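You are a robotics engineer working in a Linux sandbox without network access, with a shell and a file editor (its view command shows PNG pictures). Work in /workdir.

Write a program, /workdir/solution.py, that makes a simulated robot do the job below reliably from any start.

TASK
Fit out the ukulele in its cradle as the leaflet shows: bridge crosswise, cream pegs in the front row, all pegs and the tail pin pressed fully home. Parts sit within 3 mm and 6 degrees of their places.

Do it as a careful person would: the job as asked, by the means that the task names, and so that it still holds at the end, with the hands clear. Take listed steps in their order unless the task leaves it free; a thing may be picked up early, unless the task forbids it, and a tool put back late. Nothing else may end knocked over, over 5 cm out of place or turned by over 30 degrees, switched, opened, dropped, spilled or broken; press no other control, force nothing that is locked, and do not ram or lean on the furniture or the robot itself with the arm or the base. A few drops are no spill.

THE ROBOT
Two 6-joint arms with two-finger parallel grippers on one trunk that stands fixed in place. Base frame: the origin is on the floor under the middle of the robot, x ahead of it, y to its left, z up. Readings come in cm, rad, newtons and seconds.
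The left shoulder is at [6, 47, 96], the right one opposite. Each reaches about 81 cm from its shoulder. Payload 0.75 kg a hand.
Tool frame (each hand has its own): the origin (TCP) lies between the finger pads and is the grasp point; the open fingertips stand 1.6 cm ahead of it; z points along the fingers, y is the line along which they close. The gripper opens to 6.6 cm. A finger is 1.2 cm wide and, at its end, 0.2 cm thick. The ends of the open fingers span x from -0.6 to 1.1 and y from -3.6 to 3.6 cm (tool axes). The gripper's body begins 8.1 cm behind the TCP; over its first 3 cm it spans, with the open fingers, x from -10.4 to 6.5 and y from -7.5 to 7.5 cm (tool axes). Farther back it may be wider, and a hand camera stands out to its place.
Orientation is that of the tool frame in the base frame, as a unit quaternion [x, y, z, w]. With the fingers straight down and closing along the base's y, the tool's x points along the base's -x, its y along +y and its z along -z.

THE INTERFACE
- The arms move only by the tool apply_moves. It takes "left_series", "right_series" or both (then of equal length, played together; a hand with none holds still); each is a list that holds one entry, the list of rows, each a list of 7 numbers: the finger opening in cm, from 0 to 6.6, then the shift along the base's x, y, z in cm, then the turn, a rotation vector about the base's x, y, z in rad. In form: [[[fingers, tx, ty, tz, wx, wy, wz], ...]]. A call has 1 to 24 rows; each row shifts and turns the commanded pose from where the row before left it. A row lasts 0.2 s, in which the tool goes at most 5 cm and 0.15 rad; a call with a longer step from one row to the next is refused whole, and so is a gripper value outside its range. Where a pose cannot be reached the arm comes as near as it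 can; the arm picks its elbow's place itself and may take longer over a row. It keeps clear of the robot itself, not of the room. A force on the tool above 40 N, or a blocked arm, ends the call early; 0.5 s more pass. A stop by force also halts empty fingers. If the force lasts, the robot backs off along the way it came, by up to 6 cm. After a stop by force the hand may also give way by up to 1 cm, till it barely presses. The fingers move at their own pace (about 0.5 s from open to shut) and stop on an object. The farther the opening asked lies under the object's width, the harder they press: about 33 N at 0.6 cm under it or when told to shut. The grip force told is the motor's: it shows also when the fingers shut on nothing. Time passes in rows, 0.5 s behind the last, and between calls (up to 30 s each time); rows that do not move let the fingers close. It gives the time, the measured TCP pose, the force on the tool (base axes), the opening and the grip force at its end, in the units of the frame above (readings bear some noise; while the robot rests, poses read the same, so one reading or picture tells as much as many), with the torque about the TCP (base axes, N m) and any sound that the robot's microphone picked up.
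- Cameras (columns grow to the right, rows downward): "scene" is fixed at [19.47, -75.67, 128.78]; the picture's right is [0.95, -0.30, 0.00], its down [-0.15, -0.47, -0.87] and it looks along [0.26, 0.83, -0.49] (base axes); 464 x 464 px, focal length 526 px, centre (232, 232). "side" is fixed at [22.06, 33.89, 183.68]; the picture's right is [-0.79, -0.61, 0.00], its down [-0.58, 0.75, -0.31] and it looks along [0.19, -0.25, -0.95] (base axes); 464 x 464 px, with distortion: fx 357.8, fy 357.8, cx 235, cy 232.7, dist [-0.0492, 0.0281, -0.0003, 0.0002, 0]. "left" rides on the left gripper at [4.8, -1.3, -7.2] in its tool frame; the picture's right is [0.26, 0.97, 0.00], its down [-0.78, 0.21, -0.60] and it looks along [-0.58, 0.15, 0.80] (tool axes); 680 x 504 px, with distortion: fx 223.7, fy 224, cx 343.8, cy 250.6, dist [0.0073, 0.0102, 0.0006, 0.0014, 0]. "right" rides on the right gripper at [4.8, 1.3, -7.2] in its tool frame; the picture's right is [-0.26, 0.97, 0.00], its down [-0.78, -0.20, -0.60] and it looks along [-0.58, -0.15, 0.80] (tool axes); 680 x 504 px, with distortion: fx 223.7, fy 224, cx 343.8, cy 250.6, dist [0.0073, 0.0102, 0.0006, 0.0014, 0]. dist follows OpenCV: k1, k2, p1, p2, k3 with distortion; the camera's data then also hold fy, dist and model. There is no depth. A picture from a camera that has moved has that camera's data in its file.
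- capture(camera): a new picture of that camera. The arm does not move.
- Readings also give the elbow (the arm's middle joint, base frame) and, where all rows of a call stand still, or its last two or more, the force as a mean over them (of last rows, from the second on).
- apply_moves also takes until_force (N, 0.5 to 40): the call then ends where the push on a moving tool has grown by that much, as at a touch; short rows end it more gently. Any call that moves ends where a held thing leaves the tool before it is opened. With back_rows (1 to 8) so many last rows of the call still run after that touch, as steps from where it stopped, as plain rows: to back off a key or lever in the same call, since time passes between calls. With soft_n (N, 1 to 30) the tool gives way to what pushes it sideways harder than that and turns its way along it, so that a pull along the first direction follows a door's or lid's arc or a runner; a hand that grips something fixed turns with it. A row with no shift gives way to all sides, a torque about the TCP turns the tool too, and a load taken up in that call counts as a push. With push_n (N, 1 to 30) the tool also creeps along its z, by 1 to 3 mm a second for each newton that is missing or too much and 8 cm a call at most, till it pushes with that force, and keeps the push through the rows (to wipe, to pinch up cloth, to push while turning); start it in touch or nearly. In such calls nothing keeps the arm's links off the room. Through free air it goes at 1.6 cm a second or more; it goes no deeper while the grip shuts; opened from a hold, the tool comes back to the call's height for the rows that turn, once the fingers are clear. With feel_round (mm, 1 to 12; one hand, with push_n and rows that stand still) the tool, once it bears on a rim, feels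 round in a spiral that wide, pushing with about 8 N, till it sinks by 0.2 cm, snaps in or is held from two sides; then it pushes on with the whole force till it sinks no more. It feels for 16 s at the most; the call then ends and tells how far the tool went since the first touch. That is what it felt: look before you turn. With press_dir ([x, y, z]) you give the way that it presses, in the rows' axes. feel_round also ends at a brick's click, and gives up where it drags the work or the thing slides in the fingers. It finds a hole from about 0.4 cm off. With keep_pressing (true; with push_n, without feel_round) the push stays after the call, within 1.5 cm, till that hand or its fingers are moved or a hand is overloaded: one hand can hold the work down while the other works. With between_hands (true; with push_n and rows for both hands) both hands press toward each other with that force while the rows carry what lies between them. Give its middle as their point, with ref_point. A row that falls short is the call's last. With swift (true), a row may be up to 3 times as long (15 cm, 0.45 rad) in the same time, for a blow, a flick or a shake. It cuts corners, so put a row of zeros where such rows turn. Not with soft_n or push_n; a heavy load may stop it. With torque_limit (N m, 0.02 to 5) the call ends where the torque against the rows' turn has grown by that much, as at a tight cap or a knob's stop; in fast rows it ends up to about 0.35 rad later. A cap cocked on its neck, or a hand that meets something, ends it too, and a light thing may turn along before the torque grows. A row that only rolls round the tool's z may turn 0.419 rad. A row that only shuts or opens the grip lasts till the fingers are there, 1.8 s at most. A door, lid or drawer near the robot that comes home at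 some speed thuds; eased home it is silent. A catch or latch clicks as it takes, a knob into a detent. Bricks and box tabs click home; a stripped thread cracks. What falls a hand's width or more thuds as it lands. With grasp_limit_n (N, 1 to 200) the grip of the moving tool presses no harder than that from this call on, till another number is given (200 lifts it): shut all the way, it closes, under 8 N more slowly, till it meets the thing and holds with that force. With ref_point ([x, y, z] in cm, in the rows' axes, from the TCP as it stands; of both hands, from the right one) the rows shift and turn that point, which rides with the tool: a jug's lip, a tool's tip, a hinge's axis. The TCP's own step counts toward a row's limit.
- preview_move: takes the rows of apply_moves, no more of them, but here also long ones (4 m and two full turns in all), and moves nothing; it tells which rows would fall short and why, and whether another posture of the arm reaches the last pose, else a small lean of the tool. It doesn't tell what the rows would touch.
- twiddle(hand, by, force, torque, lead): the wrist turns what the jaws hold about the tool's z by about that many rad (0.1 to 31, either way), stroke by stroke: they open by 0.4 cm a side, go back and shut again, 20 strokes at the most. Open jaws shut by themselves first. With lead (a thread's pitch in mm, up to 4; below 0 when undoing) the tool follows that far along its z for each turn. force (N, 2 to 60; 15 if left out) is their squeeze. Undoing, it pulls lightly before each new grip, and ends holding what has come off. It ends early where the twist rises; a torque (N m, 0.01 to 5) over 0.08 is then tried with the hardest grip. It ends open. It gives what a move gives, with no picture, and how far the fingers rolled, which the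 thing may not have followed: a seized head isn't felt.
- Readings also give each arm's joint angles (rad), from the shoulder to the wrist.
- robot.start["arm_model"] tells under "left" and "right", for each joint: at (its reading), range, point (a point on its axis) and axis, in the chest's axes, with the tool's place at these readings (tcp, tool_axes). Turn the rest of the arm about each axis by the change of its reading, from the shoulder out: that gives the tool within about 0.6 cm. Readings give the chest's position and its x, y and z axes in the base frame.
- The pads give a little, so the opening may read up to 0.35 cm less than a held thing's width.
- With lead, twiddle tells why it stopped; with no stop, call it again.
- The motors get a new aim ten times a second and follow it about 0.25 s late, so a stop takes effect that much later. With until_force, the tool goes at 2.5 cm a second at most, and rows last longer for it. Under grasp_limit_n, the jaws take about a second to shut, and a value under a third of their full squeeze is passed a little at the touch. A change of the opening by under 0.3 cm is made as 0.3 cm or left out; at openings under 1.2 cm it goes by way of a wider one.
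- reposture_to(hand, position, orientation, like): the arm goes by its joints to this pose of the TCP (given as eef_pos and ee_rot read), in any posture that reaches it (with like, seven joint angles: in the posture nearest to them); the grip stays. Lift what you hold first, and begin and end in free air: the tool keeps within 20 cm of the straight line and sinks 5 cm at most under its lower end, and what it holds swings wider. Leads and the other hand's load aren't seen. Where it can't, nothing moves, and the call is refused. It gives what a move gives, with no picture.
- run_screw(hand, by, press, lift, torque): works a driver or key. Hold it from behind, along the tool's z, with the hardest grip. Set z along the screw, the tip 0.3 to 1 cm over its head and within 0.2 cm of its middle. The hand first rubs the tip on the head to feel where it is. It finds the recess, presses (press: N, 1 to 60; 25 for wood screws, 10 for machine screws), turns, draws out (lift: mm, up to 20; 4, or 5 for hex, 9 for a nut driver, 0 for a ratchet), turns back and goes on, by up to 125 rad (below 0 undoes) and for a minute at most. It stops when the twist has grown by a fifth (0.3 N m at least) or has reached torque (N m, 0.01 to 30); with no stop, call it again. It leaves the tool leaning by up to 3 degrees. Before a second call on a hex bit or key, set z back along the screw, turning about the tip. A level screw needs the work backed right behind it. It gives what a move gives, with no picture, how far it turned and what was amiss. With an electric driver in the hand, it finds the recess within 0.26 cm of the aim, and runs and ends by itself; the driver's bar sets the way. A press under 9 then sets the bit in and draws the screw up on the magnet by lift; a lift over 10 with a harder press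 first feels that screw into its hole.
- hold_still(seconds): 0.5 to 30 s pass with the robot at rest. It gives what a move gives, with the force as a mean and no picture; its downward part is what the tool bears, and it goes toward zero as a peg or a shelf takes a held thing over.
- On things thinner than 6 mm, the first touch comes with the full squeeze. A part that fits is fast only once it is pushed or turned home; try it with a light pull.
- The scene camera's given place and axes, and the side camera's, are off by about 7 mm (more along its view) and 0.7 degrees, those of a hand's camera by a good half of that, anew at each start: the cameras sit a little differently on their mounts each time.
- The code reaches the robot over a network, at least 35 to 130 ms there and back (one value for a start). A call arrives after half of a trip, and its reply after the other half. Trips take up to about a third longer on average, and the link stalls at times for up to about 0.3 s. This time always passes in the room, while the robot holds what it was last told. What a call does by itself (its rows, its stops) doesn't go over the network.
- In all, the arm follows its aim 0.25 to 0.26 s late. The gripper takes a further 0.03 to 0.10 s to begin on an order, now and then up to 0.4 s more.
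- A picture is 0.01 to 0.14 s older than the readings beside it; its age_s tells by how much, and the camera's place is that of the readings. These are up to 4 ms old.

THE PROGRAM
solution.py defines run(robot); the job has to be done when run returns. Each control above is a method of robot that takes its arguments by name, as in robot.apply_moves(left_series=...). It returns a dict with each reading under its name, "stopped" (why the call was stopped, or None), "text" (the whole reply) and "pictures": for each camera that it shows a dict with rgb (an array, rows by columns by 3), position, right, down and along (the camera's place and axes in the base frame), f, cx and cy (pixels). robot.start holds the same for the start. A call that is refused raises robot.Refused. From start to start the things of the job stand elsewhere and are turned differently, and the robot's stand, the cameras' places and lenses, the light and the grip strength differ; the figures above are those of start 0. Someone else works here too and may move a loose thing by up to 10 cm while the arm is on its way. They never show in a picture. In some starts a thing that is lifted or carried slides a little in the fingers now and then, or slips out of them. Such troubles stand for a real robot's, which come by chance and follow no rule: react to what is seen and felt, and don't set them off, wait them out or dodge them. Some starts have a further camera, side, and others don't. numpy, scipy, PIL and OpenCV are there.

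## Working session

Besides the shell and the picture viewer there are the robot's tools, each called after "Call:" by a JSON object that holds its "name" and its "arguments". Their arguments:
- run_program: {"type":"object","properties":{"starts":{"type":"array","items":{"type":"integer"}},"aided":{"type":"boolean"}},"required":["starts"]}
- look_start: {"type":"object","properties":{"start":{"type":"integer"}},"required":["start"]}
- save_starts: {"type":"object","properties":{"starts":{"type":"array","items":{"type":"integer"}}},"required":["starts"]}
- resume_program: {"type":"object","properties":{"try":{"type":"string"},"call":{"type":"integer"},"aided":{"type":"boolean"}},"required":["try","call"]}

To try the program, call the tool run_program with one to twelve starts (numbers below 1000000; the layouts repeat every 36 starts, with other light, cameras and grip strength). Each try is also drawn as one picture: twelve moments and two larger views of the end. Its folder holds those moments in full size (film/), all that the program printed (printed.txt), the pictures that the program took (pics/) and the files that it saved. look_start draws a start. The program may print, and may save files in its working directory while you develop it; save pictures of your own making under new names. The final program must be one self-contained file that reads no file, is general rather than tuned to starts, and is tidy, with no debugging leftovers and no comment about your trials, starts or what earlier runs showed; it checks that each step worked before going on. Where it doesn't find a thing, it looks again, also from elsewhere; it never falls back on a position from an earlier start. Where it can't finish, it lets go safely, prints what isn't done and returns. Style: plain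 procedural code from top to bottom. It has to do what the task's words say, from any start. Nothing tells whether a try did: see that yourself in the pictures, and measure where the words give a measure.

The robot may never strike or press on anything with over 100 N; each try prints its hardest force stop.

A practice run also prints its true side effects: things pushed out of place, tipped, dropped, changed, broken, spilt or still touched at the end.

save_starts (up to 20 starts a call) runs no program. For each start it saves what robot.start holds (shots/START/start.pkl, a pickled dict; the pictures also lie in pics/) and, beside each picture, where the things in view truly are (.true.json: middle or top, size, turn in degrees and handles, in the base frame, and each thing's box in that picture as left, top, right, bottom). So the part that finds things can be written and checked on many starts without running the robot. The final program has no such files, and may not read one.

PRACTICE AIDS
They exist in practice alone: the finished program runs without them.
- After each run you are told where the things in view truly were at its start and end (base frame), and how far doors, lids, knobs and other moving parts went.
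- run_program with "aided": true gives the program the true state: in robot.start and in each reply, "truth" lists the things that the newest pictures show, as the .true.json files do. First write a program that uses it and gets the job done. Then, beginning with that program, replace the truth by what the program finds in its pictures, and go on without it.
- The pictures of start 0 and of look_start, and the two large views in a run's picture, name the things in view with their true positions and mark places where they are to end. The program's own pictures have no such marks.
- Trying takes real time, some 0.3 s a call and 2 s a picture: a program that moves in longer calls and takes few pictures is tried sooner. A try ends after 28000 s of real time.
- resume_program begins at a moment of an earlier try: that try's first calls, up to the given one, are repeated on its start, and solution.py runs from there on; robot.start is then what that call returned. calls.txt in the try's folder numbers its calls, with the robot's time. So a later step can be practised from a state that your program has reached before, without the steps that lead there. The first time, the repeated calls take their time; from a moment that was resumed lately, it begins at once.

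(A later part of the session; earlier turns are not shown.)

View /workdir/v/a.png

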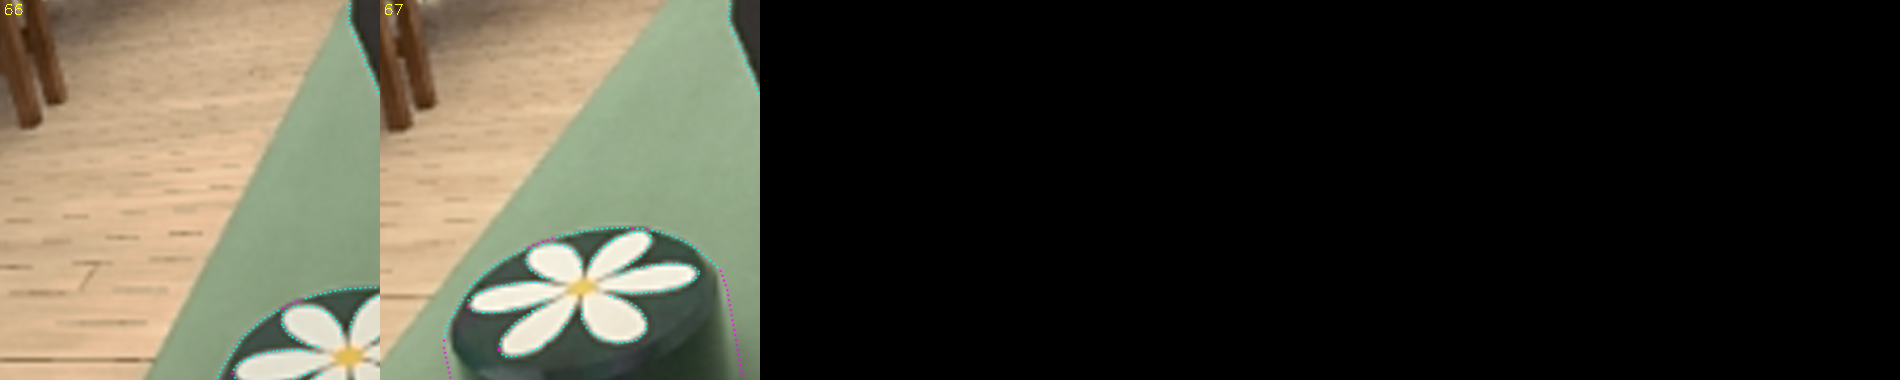

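```bash
cd /workdir && cat src/50_arm.py; sed -n 100,150p src/35_things.py
```

```text
# ---------------------------------------------------------------- the arms
# A joint rests short of its aim by its sag and friction. That lag is learnt for either way of moving and added to the aim.

LAGS = np.array([[0, -1.1, -0.5, 0, 0, 0], [0.11, 1.05, 0.45, 0.15, 0.25, 0.14]]).T * DEG
LAG_DOUBT = np.array([[0.1, 0.4, 0.4, 0.15, 0.2, 0.15], [0.05, 0.25, 0.15, 0.08, 0.1, 0.08]]).T * DEG
LAG_SCATTER = np.array([0.1, 0.16, 0.19, 0.14, 0.18, 0.16]) * DEG
LAG_DRIFT = np.array([0.01, 0.05, 0.06, 0.04, 0.06, 0.05]) * DEG
STIFFNESS = np.array([100, 265, 300, 40, 75, 15]) * 100.0
WIDE_OPEN = 6.6
LEAST_BEND = 0.4
SHOULDER, PITCH = 1, 4
FINE_JOINTS = [0, SHOULDER, PITCH, 5]


def camera_pose(picture):
    u, _, v = np.linalg.svd(np.array([picture["right"], picture["down"], picture["along"]]).T)
    return pose(picture["position"], u @ v)


def add_arm(world, hand):
    start = world["robot"].start
    links, q = links_of(start, hand), np.array(start[hand + "_joint angles"])[TURNING]
    mount = inv(tool_at(links, q)) @ camera_pose(start["pictures"][hand])
    arm = add_thing(world, hand, links=links, q=q, aim=q, lags=LAGS.copy(), lag_cov=LAG_DOUBT[..., None] ** 2 * np.eye(2),
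                    opening=WIDE_OPEN, width=start[hand + "_width"], mount=mount, told_mount=mount, looked_from=q, astray=True)
    put(world, arm, tool_at(links, q), spread(0.5, 3))
    return arm


def misreading(arm):
    return twist_to(tool_at(arm["links"], arm["q"]), arm["local"])


def as_read(arm, T):
    """What the arm reads when its tool is truly at T (one pose or a stack)."""
    error, T = misreading(arm), np.array(T)
    T[..., :3, 3] -= error[:3]
    T[..., :3, :3] = turn(-error[3:]) @ T[..., :3, :3]
    return T


def note_joints(arm, q):
    arm.update(local=twisted(tool_at(arm["links"], q), misreading(arm)), q=q)


def note(world, reply):
    """Takes in a reply. The tool's place is read more finely than the joints, and so refines them."""
    for arm in world["arms"]:
        q = np.array(reply[arm["name"] + "_joint angles"])[TURNING]
        T, points, axes = skeleton(arm["links"], q)
        note_joints(arm, q + np.linalg.pinv(np.cross(axes, T[:3, 3] - points).T, 0.1) @ (reply[arm["name"] + "_eef_pos"] - T[:3, 3]))
        arm["width"] = reply[arm["name"] + "_width"]
    world["heard"] += str(reply.get("heard"))


def lag_terms(arm, q, way):
    """What sag and friction count for in the lags of joints that have moved that way. The shoulder's grow with the reach."""
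    reach = np.linalg.norm((tool_at(arm["links"], q)[:3, 3] - arm["links"]["shoulder"])[:2])
    return np.c_[np.ones(6), way] * np.array([1, reach / 50, 1, 1, 1, 1])[:, None]


def learn_lags(arm, way):
    terms = lag_terms(arm, arm["q"], way)
    for j in np.flatnonzero(way):
        cov, miss = arm["lag_cov"][j], arm["aim"][j] - arm["q"][j] - terms[j] @ arm["lags"][j]
        gain = cov @ terms[j] / max(terms[j] @ cov @ terms[j] + LAG_SCATTER[j] ** 2, abs(miss) * LAG_SCATTER[j] / 2)
        arm["lags"][j] += gain * miss
        cov -= np.outer(gain, terms[j] @ cov)


def send(world, arm, aims, **options):
    """Plays joint aims, a row each. True if they all ran."""
    rows = []
    for aim in aims:
        step = twist_to(tool_at(arm["links"], arm["aim"]), tool_at(arm["links"], aim))
        count = int(max(np.linalg.norm(step[:3]) / 4.8, np.linalg.norm(step[3:]) / 0.14)) + 1
        rows += [[float(arm["opening"]), *(step / count).tolist()]] * count
        arm["aim"] = aim
    for first in range(0, len(rows), 24):
        reply = world["robot"].apply_moves(**{arm["name"] + "_series": [rows[first:first + 24]]}, **options)
        note(world, reply)
        if reply["stopped"] or any("out of reach" in key for key in reply):
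            for other in world["arms"]:
                other.update(aim=other["q"] + (lag_terms(other, other["q"], [0, -0.7, -0.7, 0, 0, 0]) * other["lags"]).sum(1), astray=True)
            return False
    return True


def bearing_down(arm, newtons):
    """How far the aim has to lie beyond the joints for the fingertips to press straight down with that force."""
    T, points, axes = skeleton(arm["links"], arm["q"])
    return np.cross(axes, carry(T, FINGERTIP) - points) @ (-newtons * UP) / STIFFNESS


def follow(world, arm, path, free=True, newtons=0):
    """Takes the joints along a path, ending with that push, for which the shoulder is never aimed upward.
    In free air the lags are learnt from where the joints come to rest."""
    last, stroke, aims = arm["q"], np.zeros(6), []
    for k, q in enumerate(path):
        step = (q - last) * (np.abs(q - last) > 0.05 * DEG)
        last, stroke = last + step, step + stroke * (step * stroke >= 0)
        way = np.sign(stroke)
        if newtons:
            way[SHOULDER] = max(way[SHOULDER], 0)
        lag = (lag_terms(arm, q, way) * arm["lags"]).sum(1)
        aims += [] if aims else [arm["q"] + lag]
        aims.append(q + lag + bearing_down(arm, newtons * (k + 1) / len(path)))
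    arm["lag_cov"][:, 0, 0] += LAG_DRIFT ** 2 * np.linalg.norm(np.abs(np.diff([arm["q"], *path], axis=0)).sum(0)) / DEG
    ran = send(world, arm, aims + aims[-1:])
    if ran and free and not arm["astray"]:
        learn_lags(arm, np.sign(stroke) * (np.abs(stroke) > 0.3 * DEG))
    return ran


def relax(world, arm):
    """Takes the push off whatever the hand bears on."""
    if not arm["astray"]:
        follow(world, arm, [arm["q"]], free=False)


def path_through(arm, goals, pace):
    """Joint angles along straight lines through true poses of the tool, eased at each of them."""
    links, path = arm["links"], [arm["q"]]
    for goal in goals:
        a, b = path[-1], joints_for(links, as_read(arm, goal))
        A, B = tool_at(links, a), tool_at(links, b)
        count = 1 + int(np.ceil(1.5 * max(np.linalg.norm(B[:3, 3] - A[:3, 3]) / pace, np.abs(b - a).max() / 0.12)))
        for share in np.arange(1, count + 1) / count:
            share = share * share * (3 - 2 * share)
            path.append(joints_for(links, pose(A[:3, 3] + share * (B[:3, 3] - A[:3, 3]), tool_at(links, a + share * (b - a))[:3, :3])))
    return [within_reach(links, q, LEAST_BEND) for q in path[1:]]


def move(world, arm, *goals, pace=3.5, free=True, newtons=0):
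    return follow(world, arm, path_through(arm, goals, pace), free, newtons)


def steer(world, arm, goal, within, tries=4):
    """Moves till the readings have the tool at the goal, within so much (in all, or along each axis)."""
    for _ in range(tries):
        if not move(world, arm, goal, pace=1.0) or np.linalg.norm((arm["local"] - goal)[:3, 3] / within) < 1:
            break


def regain(world, arm):
    """After a stop the commanded pose is unknown: sets it anew, in free air."""
    for _ in range(3):
        if not arm["astray"]:
            return
        aim = within_reach(arm["links"], joints_for(arm["links"], shifted(tool_at(arm["links"], arm["q"]), 1.5 * UP)), 0.6)
        T = tool_at(arm["links"], aim)
        try:
            note(world, world["robot"].reposture_to(hand=arm["name"], position=T[:3, 3].tolist(), like=np.insert(aim, 2, 0).tolist(),
                                                    orientation=Rotation.from_matrix(T[:3, :3]).as_quat().tolist()))
            arm.update(aim=aim, astray=False)
        except world["robot"].Refused:
            send(world, arm, [aim + [0, -0.15, 0.2, 0, 0, 0]])


def fingers_to(world, arm, opening):
    arm["opening"] = float(np.clip(opening, 0, WIDE_OPEN))
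    return send(world, arm, [arm["aim"]] * 3)


def look(world, arm):
    """A picture of the hand's camera, by which the hand is placed against the ukulele if that shows."""
    picture = world["robot"].capture(camera=arm["name"])["pictures"][arm["name"]]
    note_joints(arm, joints_for(arm["links"], camera_pose(picture) @ inv(arm["told_mount"])))
    gone = twist_to(tool_at(arm["links"], arm["looked_from"]), tool_at(arm["links"], arm["q"]))
    far = np.linalg.norm(gone[:3]) + 8 * np.linalg.norm(gone[3:])
    loosen(world, arm, spread(min(0.05 + 0.025 * far, 0.5), min(0.15 + 0.07 * far, 1.5)))
    arm["looked_from"] = arm["q"]
    view = dict(read_picture(picture), arm=arm, pose=arm["local"] @ arm["mount"], fingers=fingers_shape(arm["width"]))
    if arm["mount"] is arm["told_mount"]:
        find_mount(world, view)
    arm["placed"] = place_hand(world, view)
    return view


def place_hand(world, view):
    """Corrects the hand's pose by the ukulele. If much of that should show and does not fit, the hand may be far off."""
    arm, ukulele = view["arm"], world["things"]["ukulele"]
    if locate(world, view, ukulele, 0.55, spread(0.7, 2.5), loose=arm):
        return True
    due = known(ukulele) and edges_due(view, ukulele, in_the_way(world, view, ukulele)) > 300
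    return due and locate(world, view, ukulele, 0.75, spread(3, 7), loose=arm)


def find_mount(world, view):
    """Places the camera on its hand by the fingers in its picture."""
    arm = view["arm"]
    found = fit(dict(view, pose=arm["told_mount"]), view["fingers"], np.eye(4), lever(spread(0.35, 0.4), -arm["told_mount"][:3, 3]))
    if found["share"] > 0.7:
        arm["mount"] = inv(found["pose"]) @ arm["told_mount"]
        view["pose"] = arm["local"] @ arm["mount"]
        loosen(world, arm, spread(0.4, 0.4))


def pointing(arm, x, y, z, tilt, swing=0.5):
    """The tool at a place, leaning by that many degrees: straight ahead (swing 0), or away from its shoulder (swing 1)."""
    bearing = np.arctan2(*(np.array([x, y]) - arm["links"]["shoulder"][:2])[::-1])
    return pose([x, y, z], about(2, swing * bearing) @ about(1, (180 - tilt) * DEG))


#   pinches          where to take it (point, closing direction, width, drawback)
#   rim              how far from its middle and how high it can be drawn along with the fingertips
#   alike            the step between turns that fit its seat alike
#   foot, depth      the points that go into its seat, and how deep
#   slotted          whether it is a plain block and that seat a slot, on whose end it may ride
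#   lookout          from where to look at the seat before the part hides it
#   cants, lead      by how many degrees to dip its far side along x and y, and how far short of the seat to land it
#   bearing          how far below to aim while it bears on the rim
#   entry, home      from what depth on it is caught, and how near the bottom it counts as home
#   play, askew      the covariance of its pose in its seat, and of what it may be off if it has not got in
#   pushes, presses  the forces (and rockings) with which to push it in from the grip, and those with which to press it from above
#   holds            where the ukulele is to be held down meanwhile
LOOSE_FIT = dict(depth=0.6, bearing=0.1, entry=0.06, home=0.27, slotted=False, rights=0, pushes=(), presses=(6, 10),
                 play=spread([0.03, 0.03, 0.2], 2), askew=spread([0.1, 0.1, 0.4], 6))
SLOT_FIT = dict(LOOSE_FIT, lies=[(0, 180), (90, 180)], alike=180, slotted=True,
                play=spread([0.15, 0.03, 0.2], [2, 6, 0.5]), askew=spread([0.2, 0.05, 0.4], [3, 8, 0.5]))
PUSH_FIT = dict(LOOSE_FIT, lies=[(0, 15), (83, 360), (180, 15)], alike=15, foot=at_height(circle(0.3, n=8), 0), depth=1.35,
                cants=[(0, 0)], lead=(0, 0), bearing=0.5, entry=0.2, home=-np.inf,
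                pushes=((7, ()), (14, (-1.2, 1.0))), presses=(19, 22, 25, 22, 25, 28, 22, 25, 28, 30))
KINDS = {
    "ukulele": dict(form=ukulele_shape(), lies=[(0, 360)], raised=TOP_HEIGHT - 2.5, tries=18),
    "rack": dict(form=rack_shape(), lies=[(0, 180)]),
    "block": dict(form=block_shape(), lies=[(0, 180)]),
    "soundboard": dict(LOOSE_FIT, form=soundboard_shape(), lies=[(0, 180)], alike=180, foot=at_height(circle(5), 0),
                       cants=[(1.8, 1.8)], lead=(0.25, 0.25), rim=np.array([3.4, 0.6]),
                       pinches=across("y", 1.8, [1.1]) + across("x", 5.4, [1.1], 2.0)),
    "fretboard": dict(LOOSE_FIT, form=fretboard_shape(), lies=[(0, 180)], alike=360, raised=0.4, slant=(0.4, 3, 10), tries=8,
                      foot=np.array([[0, y - FRETBOARD_MIDDLE, 0] for y in DOWELS]), depth=0.9, lookout=(-4.5, 0, 0),
                      cants=[(0, 0), (-5, 0), (-10, 0)], lead=(0.03, 0.03), bearing=0.4, entry=0.19,
                      askew=spread([0.3, 0.4, 0.5], [3, 14, 3]),
                      pinches=[(np.array([0, y, 0.4]), np.eye(3)[0], 4.2, (y / 6) ** 2) for y in range(-8, 9, 2)]),
    "nut": dict(SLOT_FIT, form=shape([prism(oblong(3.6, 0.8), 0, 1.8, "ebony")]), foot=at_height(oblong(3.6, 0.8), 0),
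                cants=[(4, 4)], lead=(0.4, 0.13), rights=12,
                pinches=across("y", 0.8, [1.1, 1.35, 1.55]) + across("y", 0.8, [1.7], 2.0) + across("x", 3.6, [1.1, 1.4], 0.6)
                + across("z", 1.8, [0.9], 1.0)),
    "saddle": dict(SLOT_FIT, form=shape([prism(oblong(4.4, 0.4), 0, 1.9, "bone")]), foot=at_height(oblong(4.4, 0.4), 0),
                   cants=[(3.5, 6)], lead=(0.4, 0.12), rights=4,
                   pinches=across("y", 0.4, [1.2]) + across("x", 4.4, [1.2], 0.6) + across("z", 1.9, [0.95], 1.0)),
    "medallion": dict(LOOSE_FIT, form=medallion_shape(), lies=[(0, 60), (90, 360), (180, 15)], alike=15, foot=at_height(circle(1.4), 0),
                      cants=[(6, 6)], lead=(0.25, 0.25), home=0.42, rights=30, pinches=across("x", 2.8, [0.85])),
    "tail pin": dict(PUSH_FIT, form=pin_shape(), pinches=across("x", 1.8, [2.2]), holds=[np.array([0, -40, 0])]),
    "cream peg": dict(PUSH_FIT, form=peg_shape("cream"), pinches=across("x", 1.6, [2.75])),
    "black peg": dict(PUSH_FIT, form=peg_shape("ebony"), pinches=across("x", 1.6, [2.75])),
}


def is_round(part):
    return part["alike"] <= 15
```

```bash
cd /workdir && cat t91.py; grep -h "pick medallion" runs/04[0-6]_*/log.txt | awk '{print $5}' | sort | uniq -c; grep -B2 "pick medallion . False" runs/03[5-9]_*/log.txt runs/04[0-6]_*/log.txt | grep "see_held" | cut -c1-150; grep -n "FINGERTIP =" src/*.py; grep -n "def fingers_shape" -A16 src/35_things.py src/20_shapes.py | cut -c1-190
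```

```text
from lv import *
import re,os
for d in sorted(glob.glob('/workdir/runs/0[34]*_start*')):
    if not os.path.exists(d+'/log.txt'): continue
    L=open(d+'/log.txt').read().split('\n')
    for i,l in enumerate(L):
        m=re.match(r'(\d+) pick nut True (\w+) cost (\S+) w 0.8 tilt (\S+) False',l)
        if not m: continue
        k=int(m[1]); n=0
        for l2 in L[i:]:
            n+='line_up' in l2
            if 'enter ---' in l2 or 'fit_part' in l2: break
        try: D=[pickle.load(open(d+'/look%03d.pkl'%j,'rb')) for j in (k,k+2)]
        except Exception: continue
        f=lambda S:carry(inv(S['nut'])@S[m[2]],np.array([FINGERTIP,FINGERTIP+[0.5,0,0]]))
        try: a,b=f(D[0]['before']),f(D[1]['after'])
        except Exception: continue
        print(d[14:],'tilt %.0f'%float(m[4]),'tip by readings x %.2f z %.2f | seen x %.2f z %.2f corner %.2f'%(abs(a[0,0]),a[0,2],abs(b[0,0]),b[0,2],b[:,2].min()),'lineups',n)
      4 False
     76 True
runs/036_start205/log.txt-63 see_held -33.69 +23.81 h -1.08 -1.04 r +0.4 -0.8 -0.0 F [12, -7, -8] w 0.0 [1.12, 0.0, 1.99] 
runs/036_start205/log.txt-74 see_held -25.01 +2.76 h -1.02 -1.01 r +0.1 +0.1 +0.0 F [10, 6, -9] w 0.0 [1.04, 0.0, 2.18] 
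runs/044_start294/log.txt-122 see_held -25.13 +13.79 h -0.77 -0.51 r -4.0 -3.4 -0.0 F [9, -8, -11] w 0.0 [1.25, 0.0, 2.01] 
runs/046_start301/log.txt-80 see_held -26.49 +30.39 h -1.00 -1.00 r -0.0 -0.1 -0.0 F [2, -1, -7] w 0.0 [0.89, 0.0, 2.39] 
runs/046_start302/log.txt-67 see_held -13.52 +23.07 h -0.77 -0.76 r -0.1 -0.1 +0.0 F [12, 14, -9] w 0.0 [1.15, -0.0, 2.0] 
src/35_things.py:12:FINGERTIP = np.array([0.34, 0.0, 1.6])
src/35_things.py:35:def fingers_shape(width):
src/35_things.py-36-    """The two fingers at that opening, in the tool's frame."""
src/35_things.py-37-    wedge = np.array([(0.84, 0, 1.6), (-0.165, 0, 1.6), (0.84, 0.18, 1.6), (-0.165, 0.18, 1.6), (1.9, 0.55, -3.75), (1.9, 2.55, -3.75),
src/35_things.py-38-                      (-2.69, 0.71, -5.45), (-2.69, 2.85, -5.45), (1.57, 0.7, -5.45), (1.57, 2.5, -5.45)])
src/35_things.py-39-    bulge = [(1.8, -3.75), (2.32, -4.27), (2.58, -4.85), (2.45, -5.45), (1.8, -5.85), (1.8, -9), (-2.8, -9), (-2.8, -5.3), (-0.3, -3.8)]
src/35_things.py-40-    root = np.array([(x, y, z) for x, z in bulge for y in (0.15 - 0.1 * z, 3.1)])
src/35_things.py-41-    return shape([solid(points * [1, side, 1] + [0, side * width / 2, 0], "black", weight)
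src/35_things.py-42-                  for side in (-1, 1) for points, weight in ((wedge, 1), (root, 0))])
src/35_things.py-43-
src/35_things.py-44-
src/35_things.py-45-def peg_shape(paint):
src/35_things.py-46-    return shape([lathe([(0.3, 0), (0.4, 0.15), (0.4, 1.35)], paint, 0.2), lathe([(0.68, 1.35), (0.68, 1.56)], paint),
src/35_things.py-47-                  lathe([(0.36, 1.56), (0.36, 2.39)], paint), lathe([(0.64, 2.39), (0.8, 2.54), (0.8, 3.62), (0.58, 3.9)], paint)])
src/35_things.py-48-
src/35_things.py-49-
src/35_things.py-50-def pin_shape():
src/35_things.py-51-    rings = [marks(circle(r), z, 0.8, "brass", "brass", 0.6, wall) for r, z, wall in ((0.6, 3.18, 0), (0.9, 2.87, 1), (0.9, 1.96, 1))]
```

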